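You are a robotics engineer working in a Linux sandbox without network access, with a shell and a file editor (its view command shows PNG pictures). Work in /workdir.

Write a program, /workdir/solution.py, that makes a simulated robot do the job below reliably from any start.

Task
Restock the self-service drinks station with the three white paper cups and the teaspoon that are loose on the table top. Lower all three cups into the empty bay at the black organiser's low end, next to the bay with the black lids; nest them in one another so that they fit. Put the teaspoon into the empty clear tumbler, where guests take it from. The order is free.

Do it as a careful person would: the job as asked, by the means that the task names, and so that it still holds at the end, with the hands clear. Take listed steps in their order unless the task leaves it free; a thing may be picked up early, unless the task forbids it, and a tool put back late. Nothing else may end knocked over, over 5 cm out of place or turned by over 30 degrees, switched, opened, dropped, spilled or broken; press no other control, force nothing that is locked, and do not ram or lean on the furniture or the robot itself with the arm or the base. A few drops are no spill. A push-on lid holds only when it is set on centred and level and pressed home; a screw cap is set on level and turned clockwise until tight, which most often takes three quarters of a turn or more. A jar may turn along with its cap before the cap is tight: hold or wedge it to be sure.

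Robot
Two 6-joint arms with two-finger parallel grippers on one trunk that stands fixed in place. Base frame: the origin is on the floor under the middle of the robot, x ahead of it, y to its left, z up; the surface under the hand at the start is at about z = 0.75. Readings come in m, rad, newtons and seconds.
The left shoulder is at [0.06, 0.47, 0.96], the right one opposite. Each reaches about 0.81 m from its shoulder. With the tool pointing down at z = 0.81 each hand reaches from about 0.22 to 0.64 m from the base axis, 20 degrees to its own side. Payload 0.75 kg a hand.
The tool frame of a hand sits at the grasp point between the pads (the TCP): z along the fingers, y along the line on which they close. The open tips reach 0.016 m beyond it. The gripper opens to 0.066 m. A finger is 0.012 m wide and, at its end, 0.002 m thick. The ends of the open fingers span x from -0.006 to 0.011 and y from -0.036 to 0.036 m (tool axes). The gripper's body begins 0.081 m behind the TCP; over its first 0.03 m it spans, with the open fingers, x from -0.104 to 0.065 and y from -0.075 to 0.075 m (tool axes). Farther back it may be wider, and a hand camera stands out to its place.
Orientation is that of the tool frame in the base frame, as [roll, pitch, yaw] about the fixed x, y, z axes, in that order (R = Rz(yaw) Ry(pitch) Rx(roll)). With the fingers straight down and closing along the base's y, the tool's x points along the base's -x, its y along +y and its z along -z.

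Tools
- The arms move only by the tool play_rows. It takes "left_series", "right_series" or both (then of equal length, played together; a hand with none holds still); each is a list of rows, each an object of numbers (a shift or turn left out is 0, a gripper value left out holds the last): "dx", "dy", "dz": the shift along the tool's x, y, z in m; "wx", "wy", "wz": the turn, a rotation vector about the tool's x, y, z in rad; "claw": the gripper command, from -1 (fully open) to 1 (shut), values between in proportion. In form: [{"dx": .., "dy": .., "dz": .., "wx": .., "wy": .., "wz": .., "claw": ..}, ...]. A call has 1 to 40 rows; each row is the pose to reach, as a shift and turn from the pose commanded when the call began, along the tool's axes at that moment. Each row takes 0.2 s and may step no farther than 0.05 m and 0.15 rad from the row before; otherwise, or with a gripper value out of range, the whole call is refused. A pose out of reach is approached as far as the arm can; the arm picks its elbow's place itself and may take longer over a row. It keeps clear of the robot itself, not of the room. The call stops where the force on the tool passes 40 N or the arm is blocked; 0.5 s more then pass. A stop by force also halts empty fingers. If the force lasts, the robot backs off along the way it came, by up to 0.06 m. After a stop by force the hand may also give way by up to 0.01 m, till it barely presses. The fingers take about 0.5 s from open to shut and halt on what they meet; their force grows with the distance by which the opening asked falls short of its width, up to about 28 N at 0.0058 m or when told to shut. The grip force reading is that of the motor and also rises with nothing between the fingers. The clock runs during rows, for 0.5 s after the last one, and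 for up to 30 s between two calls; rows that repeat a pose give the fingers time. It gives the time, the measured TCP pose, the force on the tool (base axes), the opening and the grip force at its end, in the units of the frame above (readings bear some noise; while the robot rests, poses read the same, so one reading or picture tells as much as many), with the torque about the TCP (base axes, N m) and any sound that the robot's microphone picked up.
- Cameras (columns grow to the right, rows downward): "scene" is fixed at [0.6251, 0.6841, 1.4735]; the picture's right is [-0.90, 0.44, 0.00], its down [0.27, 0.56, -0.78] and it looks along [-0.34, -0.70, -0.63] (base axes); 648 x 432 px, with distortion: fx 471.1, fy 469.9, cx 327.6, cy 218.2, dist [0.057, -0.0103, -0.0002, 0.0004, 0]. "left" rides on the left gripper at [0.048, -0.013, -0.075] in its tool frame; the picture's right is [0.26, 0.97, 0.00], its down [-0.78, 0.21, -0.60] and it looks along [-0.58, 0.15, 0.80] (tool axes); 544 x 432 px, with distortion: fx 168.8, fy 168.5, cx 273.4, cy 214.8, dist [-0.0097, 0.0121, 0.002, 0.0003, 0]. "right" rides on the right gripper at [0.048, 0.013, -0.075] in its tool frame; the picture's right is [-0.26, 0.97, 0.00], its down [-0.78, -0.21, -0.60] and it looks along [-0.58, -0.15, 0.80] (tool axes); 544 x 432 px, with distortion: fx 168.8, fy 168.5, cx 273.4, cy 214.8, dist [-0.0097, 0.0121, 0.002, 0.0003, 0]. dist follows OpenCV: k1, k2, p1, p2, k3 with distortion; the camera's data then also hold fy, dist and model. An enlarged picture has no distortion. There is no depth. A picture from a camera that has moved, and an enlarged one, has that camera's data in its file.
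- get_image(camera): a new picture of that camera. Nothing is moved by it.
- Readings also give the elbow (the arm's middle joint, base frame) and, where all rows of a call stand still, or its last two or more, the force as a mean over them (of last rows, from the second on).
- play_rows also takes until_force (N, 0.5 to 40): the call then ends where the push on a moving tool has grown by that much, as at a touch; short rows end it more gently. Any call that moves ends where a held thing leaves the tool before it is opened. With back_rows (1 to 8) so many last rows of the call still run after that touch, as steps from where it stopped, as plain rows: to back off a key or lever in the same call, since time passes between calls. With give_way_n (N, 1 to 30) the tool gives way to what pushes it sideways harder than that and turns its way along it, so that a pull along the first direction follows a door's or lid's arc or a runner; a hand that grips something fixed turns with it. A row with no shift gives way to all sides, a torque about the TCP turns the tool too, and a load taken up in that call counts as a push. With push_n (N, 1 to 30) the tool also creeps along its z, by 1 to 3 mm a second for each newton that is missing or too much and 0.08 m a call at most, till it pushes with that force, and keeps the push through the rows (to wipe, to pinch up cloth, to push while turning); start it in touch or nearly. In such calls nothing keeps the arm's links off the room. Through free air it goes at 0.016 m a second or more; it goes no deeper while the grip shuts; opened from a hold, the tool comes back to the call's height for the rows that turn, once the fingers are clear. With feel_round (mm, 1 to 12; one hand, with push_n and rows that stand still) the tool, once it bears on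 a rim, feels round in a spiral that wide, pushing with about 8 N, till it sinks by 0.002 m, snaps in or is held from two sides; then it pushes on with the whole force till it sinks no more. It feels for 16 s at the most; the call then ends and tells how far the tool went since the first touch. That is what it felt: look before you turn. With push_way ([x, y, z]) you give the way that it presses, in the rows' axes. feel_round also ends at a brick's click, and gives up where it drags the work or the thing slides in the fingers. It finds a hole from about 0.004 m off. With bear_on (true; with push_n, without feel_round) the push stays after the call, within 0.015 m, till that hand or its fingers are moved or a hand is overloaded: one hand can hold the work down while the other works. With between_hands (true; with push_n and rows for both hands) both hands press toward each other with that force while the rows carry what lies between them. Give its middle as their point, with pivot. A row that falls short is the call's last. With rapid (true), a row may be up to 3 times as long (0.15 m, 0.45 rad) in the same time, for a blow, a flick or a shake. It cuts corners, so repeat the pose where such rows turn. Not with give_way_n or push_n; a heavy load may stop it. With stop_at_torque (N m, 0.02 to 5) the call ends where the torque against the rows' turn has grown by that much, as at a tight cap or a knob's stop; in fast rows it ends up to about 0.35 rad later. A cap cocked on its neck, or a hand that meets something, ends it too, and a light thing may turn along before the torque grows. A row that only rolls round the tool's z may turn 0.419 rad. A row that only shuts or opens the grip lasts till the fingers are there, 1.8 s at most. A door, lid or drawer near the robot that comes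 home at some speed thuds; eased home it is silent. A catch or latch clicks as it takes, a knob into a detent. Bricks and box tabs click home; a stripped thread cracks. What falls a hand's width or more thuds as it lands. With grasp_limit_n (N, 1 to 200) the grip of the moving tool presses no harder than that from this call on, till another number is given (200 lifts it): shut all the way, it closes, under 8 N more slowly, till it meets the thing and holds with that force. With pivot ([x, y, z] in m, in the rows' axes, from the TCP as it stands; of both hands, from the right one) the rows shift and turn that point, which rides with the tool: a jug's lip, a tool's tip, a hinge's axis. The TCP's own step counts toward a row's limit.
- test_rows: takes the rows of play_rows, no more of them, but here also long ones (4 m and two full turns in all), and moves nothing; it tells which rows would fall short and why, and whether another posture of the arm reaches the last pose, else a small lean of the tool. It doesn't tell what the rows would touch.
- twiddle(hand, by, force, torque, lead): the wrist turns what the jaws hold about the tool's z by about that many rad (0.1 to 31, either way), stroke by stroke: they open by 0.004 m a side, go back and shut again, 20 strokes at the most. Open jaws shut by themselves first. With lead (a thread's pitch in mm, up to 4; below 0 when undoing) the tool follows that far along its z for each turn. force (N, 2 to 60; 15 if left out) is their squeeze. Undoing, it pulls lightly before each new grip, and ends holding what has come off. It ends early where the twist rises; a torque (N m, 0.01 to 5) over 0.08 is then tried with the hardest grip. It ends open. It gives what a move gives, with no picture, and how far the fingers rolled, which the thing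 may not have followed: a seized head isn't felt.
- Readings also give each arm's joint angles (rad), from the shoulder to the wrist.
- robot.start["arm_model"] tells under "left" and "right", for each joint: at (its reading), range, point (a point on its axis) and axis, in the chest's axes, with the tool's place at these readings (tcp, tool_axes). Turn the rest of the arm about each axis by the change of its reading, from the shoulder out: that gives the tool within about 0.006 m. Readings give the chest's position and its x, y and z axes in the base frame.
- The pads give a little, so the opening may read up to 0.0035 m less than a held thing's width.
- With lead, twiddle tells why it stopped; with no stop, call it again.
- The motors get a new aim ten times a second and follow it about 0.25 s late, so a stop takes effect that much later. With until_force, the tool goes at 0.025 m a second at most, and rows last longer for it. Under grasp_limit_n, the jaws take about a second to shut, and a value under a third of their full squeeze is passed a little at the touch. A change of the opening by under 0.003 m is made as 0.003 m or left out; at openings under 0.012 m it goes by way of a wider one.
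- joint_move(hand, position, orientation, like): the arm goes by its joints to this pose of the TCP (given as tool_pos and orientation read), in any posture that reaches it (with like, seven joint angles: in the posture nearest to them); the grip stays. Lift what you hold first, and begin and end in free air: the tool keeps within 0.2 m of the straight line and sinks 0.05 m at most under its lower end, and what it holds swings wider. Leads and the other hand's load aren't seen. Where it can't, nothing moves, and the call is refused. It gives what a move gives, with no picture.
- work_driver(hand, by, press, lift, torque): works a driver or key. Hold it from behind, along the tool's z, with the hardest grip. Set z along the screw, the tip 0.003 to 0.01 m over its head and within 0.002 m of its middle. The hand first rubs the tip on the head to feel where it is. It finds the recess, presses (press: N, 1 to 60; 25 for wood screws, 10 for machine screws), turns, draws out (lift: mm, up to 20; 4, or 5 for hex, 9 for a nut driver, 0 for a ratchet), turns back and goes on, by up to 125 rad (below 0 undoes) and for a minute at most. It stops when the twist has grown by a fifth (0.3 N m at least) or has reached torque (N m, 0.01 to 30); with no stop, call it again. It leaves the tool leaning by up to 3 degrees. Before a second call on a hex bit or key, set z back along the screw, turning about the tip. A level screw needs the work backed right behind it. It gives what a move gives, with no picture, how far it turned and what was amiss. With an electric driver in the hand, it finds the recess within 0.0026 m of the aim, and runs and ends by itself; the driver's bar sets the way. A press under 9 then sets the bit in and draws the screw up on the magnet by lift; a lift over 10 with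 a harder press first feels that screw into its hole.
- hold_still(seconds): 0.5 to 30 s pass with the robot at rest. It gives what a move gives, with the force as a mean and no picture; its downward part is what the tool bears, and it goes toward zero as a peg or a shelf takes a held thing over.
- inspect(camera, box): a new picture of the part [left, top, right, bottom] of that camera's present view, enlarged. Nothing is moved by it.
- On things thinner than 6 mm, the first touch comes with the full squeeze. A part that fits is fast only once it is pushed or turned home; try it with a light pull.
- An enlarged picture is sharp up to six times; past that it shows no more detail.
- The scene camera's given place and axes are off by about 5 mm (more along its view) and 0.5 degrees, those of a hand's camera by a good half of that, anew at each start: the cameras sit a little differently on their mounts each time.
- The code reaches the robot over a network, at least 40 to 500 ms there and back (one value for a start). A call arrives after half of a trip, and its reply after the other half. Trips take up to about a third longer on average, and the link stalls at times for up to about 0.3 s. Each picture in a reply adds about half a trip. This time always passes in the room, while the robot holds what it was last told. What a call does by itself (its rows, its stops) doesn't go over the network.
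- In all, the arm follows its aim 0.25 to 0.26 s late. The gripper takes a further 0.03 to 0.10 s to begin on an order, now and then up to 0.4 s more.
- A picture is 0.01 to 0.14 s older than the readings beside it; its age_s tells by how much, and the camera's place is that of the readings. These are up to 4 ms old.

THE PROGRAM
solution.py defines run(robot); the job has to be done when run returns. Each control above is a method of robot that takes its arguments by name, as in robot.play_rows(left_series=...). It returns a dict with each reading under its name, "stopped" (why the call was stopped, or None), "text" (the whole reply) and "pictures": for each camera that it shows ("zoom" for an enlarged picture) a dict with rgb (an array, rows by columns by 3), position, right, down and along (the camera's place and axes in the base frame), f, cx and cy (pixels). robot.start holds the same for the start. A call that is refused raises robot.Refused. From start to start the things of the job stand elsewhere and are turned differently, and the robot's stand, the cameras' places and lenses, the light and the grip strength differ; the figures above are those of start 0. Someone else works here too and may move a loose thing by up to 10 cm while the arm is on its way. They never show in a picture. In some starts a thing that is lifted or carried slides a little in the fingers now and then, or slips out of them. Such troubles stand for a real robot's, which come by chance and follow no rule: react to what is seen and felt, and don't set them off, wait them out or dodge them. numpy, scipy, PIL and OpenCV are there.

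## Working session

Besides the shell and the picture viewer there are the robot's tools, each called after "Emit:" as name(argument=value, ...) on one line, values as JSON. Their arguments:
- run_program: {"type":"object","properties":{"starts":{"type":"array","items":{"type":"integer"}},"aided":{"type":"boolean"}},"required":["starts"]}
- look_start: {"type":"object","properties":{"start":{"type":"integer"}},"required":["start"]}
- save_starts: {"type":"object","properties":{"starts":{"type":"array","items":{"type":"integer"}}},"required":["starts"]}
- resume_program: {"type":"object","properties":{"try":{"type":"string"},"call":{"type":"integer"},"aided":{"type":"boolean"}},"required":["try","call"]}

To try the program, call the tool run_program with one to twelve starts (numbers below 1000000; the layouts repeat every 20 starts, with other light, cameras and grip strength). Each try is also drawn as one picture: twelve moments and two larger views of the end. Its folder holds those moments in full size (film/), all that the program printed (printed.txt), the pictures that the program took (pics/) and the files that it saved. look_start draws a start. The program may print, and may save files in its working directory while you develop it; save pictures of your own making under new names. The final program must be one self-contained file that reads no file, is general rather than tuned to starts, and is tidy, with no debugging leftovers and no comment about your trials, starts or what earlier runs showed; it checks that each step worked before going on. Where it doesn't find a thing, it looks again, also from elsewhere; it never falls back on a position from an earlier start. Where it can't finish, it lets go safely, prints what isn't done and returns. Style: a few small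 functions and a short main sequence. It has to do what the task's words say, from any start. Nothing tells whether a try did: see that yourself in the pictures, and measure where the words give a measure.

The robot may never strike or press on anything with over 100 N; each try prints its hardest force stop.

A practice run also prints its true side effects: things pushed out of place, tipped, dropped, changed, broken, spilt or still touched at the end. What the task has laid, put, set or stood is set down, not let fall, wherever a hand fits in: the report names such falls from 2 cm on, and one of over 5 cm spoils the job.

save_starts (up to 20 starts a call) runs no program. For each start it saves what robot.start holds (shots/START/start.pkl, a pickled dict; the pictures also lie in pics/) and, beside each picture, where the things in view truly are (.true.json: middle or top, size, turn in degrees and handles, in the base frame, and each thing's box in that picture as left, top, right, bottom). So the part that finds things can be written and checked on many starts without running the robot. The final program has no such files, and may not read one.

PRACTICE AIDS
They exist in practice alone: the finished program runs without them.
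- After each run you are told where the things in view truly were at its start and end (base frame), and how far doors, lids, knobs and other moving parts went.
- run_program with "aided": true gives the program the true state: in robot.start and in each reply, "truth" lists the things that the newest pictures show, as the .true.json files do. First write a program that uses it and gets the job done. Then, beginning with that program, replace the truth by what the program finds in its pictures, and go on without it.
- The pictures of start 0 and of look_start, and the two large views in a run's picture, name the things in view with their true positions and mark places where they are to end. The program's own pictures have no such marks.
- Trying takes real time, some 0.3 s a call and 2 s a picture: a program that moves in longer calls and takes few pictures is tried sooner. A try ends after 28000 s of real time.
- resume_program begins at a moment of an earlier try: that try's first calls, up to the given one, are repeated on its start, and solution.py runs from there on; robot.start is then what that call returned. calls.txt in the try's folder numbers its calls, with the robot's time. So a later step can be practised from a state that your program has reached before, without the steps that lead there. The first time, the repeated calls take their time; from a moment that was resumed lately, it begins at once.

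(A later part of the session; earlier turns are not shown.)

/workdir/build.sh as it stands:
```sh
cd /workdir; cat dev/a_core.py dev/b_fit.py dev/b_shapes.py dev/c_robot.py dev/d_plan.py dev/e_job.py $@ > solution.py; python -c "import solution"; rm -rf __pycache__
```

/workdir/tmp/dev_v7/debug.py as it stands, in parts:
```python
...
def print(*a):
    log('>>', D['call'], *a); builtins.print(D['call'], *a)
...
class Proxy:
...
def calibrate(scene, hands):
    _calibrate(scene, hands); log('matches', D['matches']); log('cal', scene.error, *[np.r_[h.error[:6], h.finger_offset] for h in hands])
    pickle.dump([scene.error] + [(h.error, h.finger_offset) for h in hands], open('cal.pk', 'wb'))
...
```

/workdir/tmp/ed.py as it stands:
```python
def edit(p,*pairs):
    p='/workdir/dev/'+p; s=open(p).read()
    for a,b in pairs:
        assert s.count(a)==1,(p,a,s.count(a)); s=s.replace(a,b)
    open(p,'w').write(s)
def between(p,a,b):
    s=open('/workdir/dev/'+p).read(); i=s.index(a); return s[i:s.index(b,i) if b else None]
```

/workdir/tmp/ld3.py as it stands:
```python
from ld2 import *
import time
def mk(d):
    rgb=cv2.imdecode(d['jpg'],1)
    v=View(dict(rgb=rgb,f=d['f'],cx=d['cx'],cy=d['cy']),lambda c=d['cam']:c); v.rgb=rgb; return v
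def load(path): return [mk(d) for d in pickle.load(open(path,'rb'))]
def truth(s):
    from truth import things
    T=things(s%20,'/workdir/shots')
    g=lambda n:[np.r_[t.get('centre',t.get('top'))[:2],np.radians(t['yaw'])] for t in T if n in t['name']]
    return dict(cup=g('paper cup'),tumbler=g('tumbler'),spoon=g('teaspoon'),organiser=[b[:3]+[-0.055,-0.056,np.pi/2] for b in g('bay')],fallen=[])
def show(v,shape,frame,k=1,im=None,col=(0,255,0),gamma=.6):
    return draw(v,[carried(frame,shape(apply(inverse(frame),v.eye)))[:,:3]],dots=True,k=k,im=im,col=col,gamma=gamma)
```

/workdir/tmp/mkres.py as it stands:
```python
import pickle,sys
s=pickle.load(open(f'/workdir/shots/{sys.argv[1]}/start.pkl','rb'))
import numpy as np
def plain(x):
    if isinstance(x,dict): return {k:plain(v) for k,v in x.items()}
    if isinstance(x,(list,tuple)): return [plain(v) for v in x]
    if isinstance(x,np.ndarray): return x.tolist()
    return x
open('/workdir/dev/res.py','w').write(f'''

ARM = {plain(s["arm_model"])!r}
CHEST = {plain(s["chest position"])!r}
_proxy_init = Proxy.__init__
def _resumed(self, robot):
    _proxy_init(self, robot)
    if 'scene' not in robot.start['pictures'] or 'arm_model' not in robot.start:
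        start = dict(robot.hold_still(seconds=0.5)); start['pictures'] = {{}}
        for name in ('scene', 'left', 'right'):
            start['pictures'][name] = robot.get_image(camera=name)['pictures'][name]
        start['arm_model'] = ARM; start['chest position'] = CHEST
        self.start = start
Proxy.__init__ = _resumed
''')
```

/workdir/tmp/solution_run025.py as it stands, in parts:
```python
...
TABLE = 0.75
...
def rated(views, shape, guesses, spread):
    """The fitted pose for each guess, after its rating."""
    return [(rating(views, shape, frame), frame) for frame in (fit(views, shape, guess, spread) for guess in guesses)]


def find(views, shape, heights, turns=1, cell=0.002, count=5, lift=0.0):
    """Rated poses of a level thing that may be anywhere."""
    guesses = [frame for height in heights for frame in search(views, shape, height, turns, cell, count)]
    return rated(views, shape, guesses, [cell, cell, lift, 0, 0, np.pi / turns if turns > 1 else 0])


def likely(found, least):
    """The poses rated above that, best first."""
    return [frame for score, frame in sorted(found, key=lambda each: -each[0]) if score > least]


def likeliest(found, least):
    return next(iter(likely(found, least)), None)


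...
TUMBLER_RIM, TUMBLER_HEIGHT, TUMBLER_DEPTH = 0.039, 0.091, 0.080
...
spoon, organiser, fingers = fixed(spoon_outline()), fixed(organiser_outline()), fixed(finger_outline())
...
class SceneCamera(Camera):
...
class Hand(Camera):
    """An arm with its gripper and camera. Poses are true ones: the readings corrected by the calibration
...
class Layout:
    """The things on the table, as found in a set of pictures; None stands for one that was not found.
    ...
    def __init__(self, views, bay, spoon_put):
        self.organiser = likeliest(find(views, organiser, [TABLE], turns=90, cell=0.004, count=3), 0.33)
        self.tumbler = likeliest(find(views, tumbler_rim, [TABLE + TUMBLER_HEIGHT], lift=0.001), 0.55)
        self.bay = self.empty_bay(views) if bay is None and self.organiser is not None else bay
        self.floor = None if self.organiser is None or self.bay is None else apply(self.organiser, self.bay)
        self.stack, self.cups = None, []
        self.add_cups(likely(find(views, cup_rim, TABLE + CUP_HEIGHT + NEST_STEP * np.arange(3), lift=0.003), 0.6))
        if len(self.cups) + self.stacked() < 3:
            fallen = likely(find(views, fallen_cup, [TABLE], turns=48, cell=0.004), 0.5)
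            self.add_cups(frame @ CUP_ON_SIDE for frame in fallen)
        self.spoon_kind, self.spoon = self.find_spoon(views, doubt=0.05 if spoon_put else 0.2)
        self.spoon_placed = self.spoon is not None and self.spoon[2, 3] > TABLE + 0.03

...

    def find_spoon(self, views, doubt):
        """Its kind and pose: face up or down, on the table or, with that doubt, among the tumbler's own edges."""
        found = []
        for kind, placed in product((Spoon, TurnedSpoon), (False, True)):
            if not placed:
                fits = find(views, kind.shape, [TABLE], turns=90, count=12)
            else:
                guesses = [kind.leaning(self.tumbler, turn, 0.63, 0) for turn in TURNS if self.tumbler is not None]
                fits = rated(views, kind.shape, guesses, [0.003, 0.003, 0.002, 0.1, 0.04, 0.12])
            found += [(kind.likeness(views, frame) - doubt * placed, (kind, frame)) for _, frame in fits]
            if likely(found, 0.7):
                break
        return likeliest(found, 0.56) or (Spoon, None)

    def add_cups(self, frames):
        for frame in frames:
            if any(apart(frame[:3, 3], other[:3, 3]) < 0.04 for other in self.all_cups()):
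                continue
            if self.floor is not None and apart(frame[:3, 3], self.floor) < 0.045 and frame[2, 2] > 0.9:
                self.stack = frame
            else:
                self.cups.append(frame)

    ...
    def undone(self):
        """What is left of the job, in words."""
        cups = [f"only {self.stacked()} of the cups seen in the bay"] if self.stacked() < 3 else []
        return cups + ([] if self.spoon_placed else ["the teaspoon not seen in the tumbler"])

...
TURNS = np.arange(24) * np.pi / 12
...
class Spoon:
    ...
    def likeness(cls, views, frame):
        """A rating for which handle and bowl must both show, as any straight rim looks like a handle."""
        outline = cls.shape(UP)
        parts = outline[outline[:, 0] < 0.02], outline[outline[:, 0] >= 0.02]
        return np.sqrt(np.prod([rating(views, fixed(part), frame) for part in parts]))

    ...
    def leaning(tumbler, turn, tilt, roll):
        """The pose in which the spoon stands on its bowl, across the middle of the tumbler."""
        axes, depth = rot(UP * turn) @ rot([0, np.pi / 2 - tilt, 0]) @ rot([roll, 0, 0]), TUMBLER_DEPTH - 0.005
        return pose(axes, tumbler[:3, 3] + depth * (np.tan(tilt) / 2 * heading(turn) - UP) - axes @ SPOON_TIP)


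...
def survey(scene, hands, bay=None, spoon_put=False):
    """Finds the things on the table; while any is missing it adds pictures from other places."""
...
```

```bash
cd /workdir; cat > dev/exp11.py <<'EOF'


def run(robot):
    robot = Proxy(robot)
    scene, hands = SceneCamera(robot), [Hand(robot, "left"), Hand(robot, "right")]
    calibrate(scene, hands)
    L = survey(scene, hands, None, True)
    builtins.print(L.undone(), L.spoon)
EOF
python tmp/mkres.py 62; sh build.sh dev/debug.py dev/res.py dev/exp11.py; cat dev/b_fit.py; grep -n -A32 "^def spoon" dev/b_shapes.py; grep -n SPOON_TIP dev/b_shapes.py
```

```text
# ---------------------------------------------------------------- finding outlines in pictures
#
# A shape is a function of the eye's place in the thing's own frame. It gives the outline seen from there,
# as rows of: point, direction, half width (of a band; 0 for an edge), shade (1 light band, -1 dark, 0 either).

STEP = 0.0002


def wire(path, half_width=0.0, shade=0, gap=0.004):
    """Outline rows along a broken line."""
    rows = []
    for start, end in zip(np.array(path[:-1], float), np.array(path[1:], float)):
        count = max(1, round(np.linalg.norm(end - start) / gap))
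        rows += [[*(start + (i + 0.5) / count * (end - start)), *unit(end - start), half_width, shade]
                 for i in range(count)]
    return np.array(rows)


def carried(frame, outline):
    return np.c_[apply(frame, outline[:, :3]), outline[:, 3:6] @ frame[:3, :3].T, outline[:, 6:]]


def edge_table(view, shape, frame, reach):
    """Which points of the outline are in view; for those, how well an edge fits at each step across the
    outline, and how a shift and turn of the thing move them across it."""
    outline = carried(frame, shape(apply(inverse(frame), view.eye)))
    seen = view.shows(view.project(outline[:, :3]), 3) & ~view.hides(outline[:, :3])
    points, along, half_width, shade = np.split(outline[seen], [3, 6, 7], axis=1)
    pixels = view.project(points)
    jacobian = np.stack([view.project(points + 1e-4 * axis) - pixels for axis in np.eye(3)], axis=-1) / 1e-4
    tangent = unit(np.einsum("nij,nj->ni", jacobian, along))
    normal = tangent[:, ::-1] * [1, -1]
    across = np.einsum("ni,nij->nj", normal, jacobian)
    scale = np.linalg.norm(across, axis=1, keepdims=True)
    steps = np.arange(-round(reach / STEP), round(reach / STEP) + 1) * STEP
    table = np.zeros((len(points), len(steps)))
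    for side in (-1, 1) if seen.any() else ():
        places = pixels[:, None] + ((steps + side * half_width) * scale)[..., None] * normal[:, None]
        gradient = cv2.remap(view.slopes, places.astype(np.float32), None, cv2.INTER_CUBIC)
        rise = -side * np.einsum("nmi,ni->nm", gradient, normal)
        stray = np.abs(np.einsum("nmi,ni->nm", gradient, tangent))
        table += 0.5 * np.log1p(np.maximum(np.abs(rise) * np.where(rise * shade < 0, 0.4, 1) - stray, 0) / 2)
    across = across / scale @ frame[:3, :3]
    return seen, table, np.c_[across, np.cross(apply(inverse(frame), points), across)]


def best_change(table, slope, spread):
    """The shift and turn that put most of the outline on edges, by a narrowing random search."""
    random = np.random.default_rng(0)
    mean, scatter = np.zeros(6), np.eye(6)
    rows, last = np.arange(len(table)), table.shape[1] - 1
    for _ in range(6 + 2 * np.count_nonzero(spread)):
        trials = np.clip(random.multivariate_normal(mean, scatter, 400), -3, 3)
        places = (trials * spread) @ slope.T / STEP + last / 2
        soft = gaussian_filter1d(table, max(0.12 * places.std(axis=0).mean(), 0.5), axis=1, mode="nearest")
        low = np.clip(places.astype(int), 0, last - 1)
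        part = np.clip(places - low, 0, 1)
        inside = (places > 0) & (places < last)
        score = ((soft[rows, low] * (1 - part) + soft[rows, low + 1] * part) * inside).sum(axis=1)
        best = trials[np.argsort(score - 0.2 * (trials ** 2).sum(axis=1))[-30:]]
        mean, scatter = best.mean(axis=0), 0.15 * scatter + np.cov(best.T)
    return mean * spread


def fit(views, shape, frame, spread, reach=0.012):
    """The pose near the frame at which the shape fits the pictures best. The spread tells how far it may
    shift along and turn about its own axes."""
    for share in (1, 0.3) if views else ():
        _, table, slope = map(np.concatenate, zip(*(edge_table(view, shape, frame, share * reach) for view in views)))
        if len(table) >= 12:
            frame = frame @ nudged(np.eye(4), best_change(table, slope, share * np.array(spread)))
    return frame


def support(views, shape, frame):
    """The share of the outline that lies on clear edges, for each viewpoint, best first."""
    hits = {}
    for view in views:
        seen, table, _ = edge_table(view, shape, frame, 0.0014)
        seen[seen] = table[:, 1:-1].max(axis=1) > np.maximum(table[:, [0, -1]].max(axis=1), 0.8)
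        hits[tuple(view.eye)] = hits.get(tuple(view.eye), False) | seen
    return np.array(sorted([hit.mean() for hit in hits.values()] + [0, 0, 0], reverse=True))


def edge_maps(views, height, cell, directions):
    """How clearly the views together show an edge of each direction at each cell of a level plane."""
    grid, field, count = Grid(height, cell / 2), 0, 0
    for view in views:
        grey, valid = view.from_above(grid)
        grey = cv2.GaussianBlur(grey, (0, 0), 0.8)
        gradient = cv2.Sobel(grey, -1, 0, 1) + 1j * cv2.Sobel(grey, -1, 1, 0)
        field, count = field - valid * gradient ** 2 / (np.abs(gradient) ** 2 + 0.5), count + valid
    field = field / np.sqrt(count + np.float32(1))
    real, imaginary = (cv2.GaussianBlur(part, (0, 0), 1.5)[::2, ::2] for part in (field.real, field.imag))
    return [np.maximum(real * float(np.cos(angle)) + imaginary * float(np.sin(angle)), 0)
            for angle in np.arange(directions) * 2 * np.pi / directions]


def search(views, shape, height, turns, cell, count):
    """Level poses at that height, anywhere in the work area, at which the shape may be; likeliest first."""
    outline, directions = shape(UP), 12
    outline = outline[np.abs(outline[:, 5]) < 0.5]
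    layers = np.round(outline[:, 2] / (2 * cell)).astype(int)
    pad = int(np.linalg.norm(outline[:, :2], axis=1).max() / cell) + 2
    maps = {layer: np.pad(edge_maps(views, height + 2 * cell * layer, cell, directions),
                          [(0, 0), (pad, pad), (pad, pad)]) for layer in set(layers)}
    rows, columns = np.array(maps[layers[0]].shape[1:]) - 2 * pad
    best, best_yaw = np.zeros((2, rows, columns))
    for yaw in np.arange(turns) * 2 * np.pi / turns:
        turned, score = carried(pose(rot(UP * yaw)), outline), np.zeros((rows, columns), np.float32)
        ways = np.round(np.arctan2(turned[:, 4], turned[:, 3]) / np.pi * directions).astype(int) % directions
        for layer, way, (i, j) in zip(layers, ways, np.round(turned[:, :2] / cell).astype(int) + pad):
            score += maps[layer][way, i:i + rows, j:j + columns]
        best_yaw[score > best], best = yaw, np.maximum(score, best)
    peaks = np.argwhere(best == cv2.dilate(best, np.ones((9, 9))))
    peaks = peaks[np.argsort(-best[tuple(peaks.T)])[:count]]
    return [pose(rot(UP * best_yaw[i, j]), Grid(height, cell).point(i, j)) for i, j in peaks]


def rating(views, shape, frame):
    """The support from the three best viewpoints."""
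    return support(views, shape, frame)[:3].mean()


def rated(views, shape, guesses, spread):
    """The fitted pose for each guess, after its rating."""
    return [(rating(views, shape, frame), frame) for frame in (fit(views, shape, guess, spread) for guess in guesses)]


def find(views, shape, heights, turns=1, cell=0.002, count=5, lift=0.0):
    """Rated poses of a level thing that may be anywhere."""
    guesses = [frame for height in heights for frame in search(views, shape, height, turns, cell, count)]
    return rated(views, shape, guesses, [cell, cell, lift, 0, 0, np.pi / turns if turns > 1 else 0])


def likely(found, least):
    """The poses rated above that, best first."""
    return [frame for score, frame in sorted(found, key=lambda each: -each[0]) if score > least]


def likeliest(found, least):
    return next(iter(likely(found, least)), None)
41:def spoon_outline():
42-    """The teaspoon as it lies, with the origin on the table under its middle and x towards the bowl."""
43-    handle = np.array([[-0.070, 0.0025, 0.0025], [-0.066, 0.0046, 0.0020], [-0.060, 0.0046, 0.0012],
44-                       [-0.050, 0.0045, 0.0017], [-0.035, 0.0039, 0.0038], [-0.020, 0.0033, 0.0070],
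45-                       [0.000, 0.0026, 0.0106], [0.018, 0.0021, 0.0142]])
46-    bowl = [[0.047 + 0.0223 * np.cos(a), 0.0145 * np.sin(a), 0.010] for a in np.linspace(-2.75, 2.75, 29)]
47-    return np.r_[wire([*handle[::-1], *handle * [1, -1, 1]]), wire(bowl)]
48-
49-
50-def organiser_outline():
51-    """The organiser's upper edge, with the origin on the table under the middle of its low end."""
52-    side = np.array([[0.0, 0.1265, 0.0513], [0.179, 0.1265, 0.133], [0.289, 0.1265, 0.1337]])
53-    return np.r_[wire([*side, *side[::-1] * [1, -1, 1]], gap=0.01),
54-                 wire([[0, 0.1265, 0.0545], [0, -0.1265, 0.0545]], gap=0.01)]
55-
56-
57-def finger_outline():
58-    """The edges of the open fingers that the hand's own camera sees, in the tool's frame."""
59-    inner = np.array([[-0.0139, 0.0364, -0.019], [-0.0012, 0.033, 0.016], [0.0085, 0.033, 0.016]])
60-    outer = np.array([[0.0085, 0.0341, 0.016], [0.0153, 0.0498, -0.019]])
61-    return np.concatenate([wire(edge * [1, side, 1], gap=0.002) for edge in (inner, outer) for side in (-1, 1)])
62-
63-
64-def fixed(outline):
65-    return lambda eye: outline
66-
67-
68-spoon, organiser, fingers = fixed(spoon_outline()), fixed(organiser_outline()), fixed(finger_outline())
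69-turned_spoon = fixed(carried(SPOON_FACE_DOWN, spoon_outline()))
11:SPOON_TIP = np.array([0.069, 0.0, 0.010])
```

Emit:
resume_program(try="025_start62", call=368, aided=true)

```text
start 62: the program ran to its end; ended at 1613 s after 130 calls; force stops 0; side effects: none; picture: runs/027_start62/film.png
truly, at the start (base frame, m): paper cup middle [0.394, 0.235, 0.815], turned -88.0 degrees; front left organiser bay top [0.596, 0.213, 0.753], turned -90.0 degrees; paper cup middle [0.417, 0.373, 0.815], turned -113.0 degrees; paper cup middle [0.254, 0.25, 0.815], turned -18.0 degrees; teaspoon middle [0.24, -0.011, 0.757], turned -48.0 degrees; tumbler middle [0.504, -0.198, 0.796], turned 148.0 degrees; cup lid middle [0.313, 0.531, 0.779], turned -115.0 degrees; cup lid middle [0.313, 0.531, 0.773], turned 178.0 degrees; cup lid middle [0.596, 0.087, 0.791], turned 120.0 degrees; cup lid middle [0.313, 0.531, 0.767], turned 110.0 degrees; cup lid middle [0.596, 0.087, 0.785], turned 30.0 degrees; plastic bag middle [0.38, 0.547, 0.773]
truly, at the end (base frame, m): paper cup middle [0.601, 0.21, 0.818], turned -164.0 degrees; front left organiser bay top [0.596, 0.213, 0.753], turned -90.0 degrees; paper cup middle [0.601, 0.21, 0.834], turned 155.0 degrees; paper cup middle [0.601, 0.21, 0.85], turned -115.0 degrees; teaspoon middle [0.497, -0.185, 0.82], turned -91.0 degrees; tumbler middle [0.504, -0.198, 0.796], turned 148.0 degrees; sponge middle [0.285, -0.77, 0.766]; cup lid middle [0.313, 0.531, 0.779], turned -115.0 degrees; cup lid middle [0.313, 0.531, 0.773], turned 178.0 degrees; cup lid middle [0.313, 0.531, 0.767], turned 110.0 degrees; plastic bag middle [0.38, 0.547, 0.773]; cup lid middle [0.44, 0.559, 0.785], turned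 -48.0 degrees; cup lid middle [0.44, 0.559, 0.779], turned -115.0 degrees; wooden tray middle [0.378, 0.536, 0.758], turned -89.0 degrees; cup lid middle [0.44, 0.559, 0.773], turned 177.0 degrees; cup lid middle [0.44, 0.559, 0.767], turned 110.0 degrees
[] [[ 0.332  0.864  0.378  0.493]
 [-0.616  0.502 -0.607 -0.189]
 [-0.714 -0.032  0.699  0.813]
 [ 0.     0.     0.     1.   ]]
```

```bash
cd /workdir; cp tmp/solution_run025.py solution.py; ls runs | tail -2; cut -c1-400 runs/$(ls runs | tail -1)/log.txt
```

```text
025_start68
027_start62
      truth 1 joint_move paper cup [0.601 0.21  0.818] tilt 0 yaw -164.0 [0.753, 0.883]
      truth 1 joint_move front left organiser bay [0.596 0.213 0.753] tilt None yaw -90.0 None
      truth 1 joint_move paper cup [0.601 0.21  0.834] tilt 0 yaw 155.0 [0.769, 0.899]
      truth 1 joint_move paper cup [0.601 0.21  0.85 ] tilt 0 yaw -115.0 [0.785, 0.915]
      truth 1 joint_move tumbler [ 0.504 -0.198  0.796] tilt 0 yaw 148.0 [0.75, 0.842]
      truth 3 inspect teaspoon [ 0.497 -0.185  0.82 ] tilt 91 yaw -91.0 [0.755, 0.884]
matches [193, 270, 370, 315, 322, 309, 411, 156, 252, 279, 325, 326, 271, 447, 202, 283, 371, 313, 328, 335, 406, 166, 253, 284, 305, 341, 253, 437]
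cal [-0.005  0.003  0.011  0.007  0.007 -0.006] [-0.014  0.001  0.002  0.038  0.054  0.017  0.001  0.001 -0.001] [ 0.004 -0.004 -0.001 -0.02   0.039 -0.037  0.    -0.001  0.   ]
[1] call 74 t 1380 cpu 81 cups stack [0.6   0.206 0.915] bay [0.596 0.209 0.753] tumbler [ 0.5   -0.204  0.842] spoon None Spoon scores [0.49 0.23] [0.95 0.32] [0.84 0.55] [0.38 0.36] [0.44 0.38] [0.44 0.41] [0.44 0.41] [0.44 0.41] INCOMPLETE
[2] call 100 t 1492 cpu 133 cups stack [0.6   0.206 0.914] bay [0.593 0.21  0.753] tumbler [ 0.5   -0.204  0.842] spoon None Spoon scores [0.4  0.35] [0.95 0.42] [0.89 0.53] [0.45 0.4 ] [0.51 0.51] [0.51 0.51] [0.54 0.51] [0.54 0.51] INCOMPLETE
[3] call 126 t 1613 cpu 198 cups stack [0.599 0.206 0.915] bay [0.596 0.209 0.753] tumbler [ 0.5   -0.204  0.842] spoon [ 0.493 -0.189  0.813] TurnedSpoon scores [0.55 0.29] [0.96 0.42] [0.91 0.53] [0.48 0.45] [0.56 0.53] [0.56 0.53] [0.62 0.56] [0.62 0.56] 
```

```bash
cd /workdir/tmp; cat > v2.py <<'EOF'
from ld3 import *
import sys
for path in sys.argv[1:]:
    V=load(path); t0=time.time()
    T=likeliest(find(V, tumbler_rim, [TABLE + TUMBLER_HEIGHT], lift=0.001), 0.55)
    out=[]
    for roll in (0,np.pi/2,-np.pi/2):
        for sp in ([0.003,0.003,0.002,0.1,0.04,0.12],[0.003,0.003,0.004,0.15,0.1,0.06]):
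            if roll==0 and sp[2]>0.003: continue
            fits=rated(V,spoon,[Spoon.leaning(T,turn,0.63,roll) for turn in TURNS],sp)
            s,f=max(((Spoon.likeness(V,f),f) for _,f in fits),key=lambda x:x[0])
            out.append(f'roll {roll:.1f} {s:.2f} {f[:3,3]}')
    print(path[-28:],len(V),round(time.time()-t0),' | '.join(out),flush=True)
EOF
python v2.py ../runs/027_start62/001_survey.pkl ../runs/027_start62/002_survey.pkl > v2a.txt 2>&1 & python v2.py ../runs/024_start47/001_survey.pkl ../runs/019_start12/022_survey.pkl ../runs/019_start13/001_survey.pkl > v2b.txt 2>&1; wait; cat v2a.txt v2b.txt
```

```text
Traceback (most recent call last):
  File "/workdir/tmp/v2.py", line 4, in <module>
    V=load(path); t0=time.time()
  File "/workdir/tmp/ld3.py", line 6, in load
    def load(path): return [mk(d) for d in pickle.load(open(path,'rb'))]
                            ~~^^^
  File "/workdir/tmp/ld3.py", line 4, in mk
    rgb=cv2.imdecode(d['jpg'],1)
                     ~^^^^^^^
TypeError: string indices must be integers, not 'str'
Traceback (most recent call last):
  File "/workdir/tmp/v2.py", line 4, in <module>
    V=load(path); t0=time.time()
  File "/workdir/tmp/ld3.py", line 6, in load
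    def load(path): return [mk(d) for d in pickle.load(open(path,'rb'))]
                            ~~^^^
  File "/workdir/tmp/ld3.py", line 4, in mk
    rgb=cv2.imdecode(d['jpg'],1)
                     ~^^^^^^^
TypeError: string indices must be integers, not 'str'
```

```bash
cd /workdir/tmp; sed -i "s/V=load(path)/V=[mk(d) for d in pickle.load(open(path,'rb'))['views']]/" v2.py; python v2.py ../runs/027_start62/001_survey.pkl ../runs/027_start62/002_survey.pkl > v2a.txt 2>&1 & python v2.py ../runs/024_start47/001_survey.pkl ../runs/019_start12/022_survey.pkl ../runs/019_start13/001_survey.pkl > v2b.txt 2>&1; wait; cat v2a.txt v2b.txt
```

```text
s/027_start62/001_survey.pkl 12 185 roll 0.0 0.47 [ 0.48 -0.2   0.81] | roll 1.6 0.47 [ 0.5  -0.19  0.82] | roll 1.6 0.49 [ 0.5  -0.18  0.83] | roll -1.6 0.59 [ 0.49 -0.19  0.82] | roll -1.6 0.68 [ 0.49 -0.19  0.82]
s/027_start62/002_survey.pkl 20 265 roll 0.0 0.56 [ 0.48 -0.2   0.81] | roll 1.6 0.60 [ 0.5  -0.19  0.82] | roll 1.6 0.54 [ 0.5  -0.19  0.82] | roll -1.6 0.76 [ 0.49 -0.19  0.82] | roll -1.6 0.76 [ 0.49 -0.19  0.82]
s/024_start47/001_survey.pkl 16 255 roll 0.0 0.47 [ 0.54 -0.03  0.81] | roll 1.6 0.40 [ 0.55 -0.03  0.81] | roll 1.6 0.39 [ 0.55 -0.04  0.82] | roll -1.6 0.42 [ 0.55 -0.06  0.82] | roll -1.6 0.40 [ 0.55 -0.06  0.82]
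s/019_start12/022_survey.pkl 14 195 roll 0.0 0.42 [ 0.53 -0.2   0.81] | roll 1.6 0.28 [ 0.54 -0.19  0.81] | roll 1.6 0.29 [ 0.53 -0.2   0.82] | roll -1.6 0.32 [ 0.52 -0.21  0.82] | roll -1.6 0.33 [ 0.52 -0.21  0.82]
s/019_start13/001_survey.pkl 14 84 roll 0.0 0.29 [ 0.48 -0.16  0.8 ] | roll 1.6 0.32 [ 0.48 -0.15  0.82] | roll 1.6 0.32 [ 0.48 -0.15  0.82] | roll -1.6 0.27 [ 0.5  -0.14  0.83] | roll -1.6 0.31 [ 0.5  -0.13  0.82]
```

```bash
cd /workdir/tmp; python - <<'EOF'
from ed import *
old=between('d_plan.py','    def find_spoon','    def add_cups')
new='''    def find_spoon(self, views, spoon_put):
        """Its kind and pose: face up or down on the table, or at some roll in the tumbler, where the glass's own
        edges leave a doubt."""
        found, doubt = [], 0.05 if spoon_put else 0.2
        on_side = [(Spoon, np.pi / 2), (Spoon, -np.pi / 2)] if spoon_put else []
        for kind, roll in [*product((Spoon, TurnedSpoon), (None, 0)), *on_side]:
            placed = roll is not None
            if not placed:
                fits = find(views, kind.shape, [TABLE], turns=90, count=12)
            else:
                guesses = [kind.leaning(self.tumbler, turn, 0.63, roll) for turn in TURNS if self.tumbler is not None]
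                fits = rated(views, kind.shape, guesses, [0.003, 0.003, 0.002, 0.1, 0.04, 0.12])
            found += [(kind.likeness(views, frame) - doubt * placed, (kind, frame)) for _, frame in fits]
            if likely(found, 0.7):
                break
        return likeliest(found, 0.56) or (Spoon, None)

'''
edit('d_plan.py',(old,new),("self.find_spoon(views, doubt=0.05 if spoon_put else 0.2)","self.find_spoon(views, spoon_put)"))
EOF
cd ..; sh build.sh; diff tmp/solution_run025.py solution.py; awk 'length>120' solution.py | wc -l; cd tmp; cat > v3.py <<'EOF'
from ld3 import *
import sys
V=[mk(d) for d in pickle.load(open(sys.argv[1],'rb'))['views']]
L=Layout(V,None,sys.argv[2]=='1'); print(sys.argv[1:],L.spoon_kind.__name__,None if L.spoon is None else L.spoon[:3,3],L.spoon_placed,L.undone())
EOF
(python v3.py ../runs/027_start62/002_survey.pkl 1) > a.txt 2>&1 & (python v3.py ../runs/024_start47/001_survey.pkl 0; python v3.py ../runs/024_start47/008_survey.pkl 1) > b.txt 2>&1; wait; cat a.txt b.txt
```

```text
777c777
<         self.spoon_kind, self.spoon = self.find_spoon(views, doubt=0.05 if spoon_put else 0.2)
---
>         self.spoon_kind, self.spoon = self.find_spoon(views, spoon_put)
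785,788c785,791
<     def find_spoon(self, views, doubt):
<         """Its kind and pose: face up or down, on the table or, with that doubt, among the tumbler's own edges."""
<         found = []
<         for kind, placed in product((Spoon, TurnedSpoon), (False, True)):
---
>     def find_spoon(self, views, spoon_put):
>         """Its kind and pose: face up or down on the table, or at some roll in the tumbler, where the glass's own
>         edges leave a doubt."""
>         found, doubt = [], 0.05 if spoon_put else 0.2
>         on_side = [(Spoon, np.pi / 2), (Spoon, -np.pi / 2)] if spoon_put else []
>         for kind, roll in [*product((Spoon, TurnedSpoon), (None, 0)), *on_side]:
>             placed = roll is not None
792c795
<                 guesses = [kind.leaning(self.tumbler, turn, 0.63, 0) for turn in TURNS if self.tumbler is not None]
---
>                 guesses = [kind.leaning(self.tumbler, turn, 0.63, roll) for turn in TURNS if self.tumbler is not None]
0
['../runs/027_start62/002_survey.pkl', '1'] Spoon [ 0.49 -0.19  0.82] True []
['../runs/024_start47/001_survey.pkl', '0'] Spoon [0.29 0.14 0.75] False ['the teaspoon not seen in the tumbler']
['../runs/024_start47/008_survey.pkl', '1'] Spoon [ 0.58 -0.05  0.81] True []
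```

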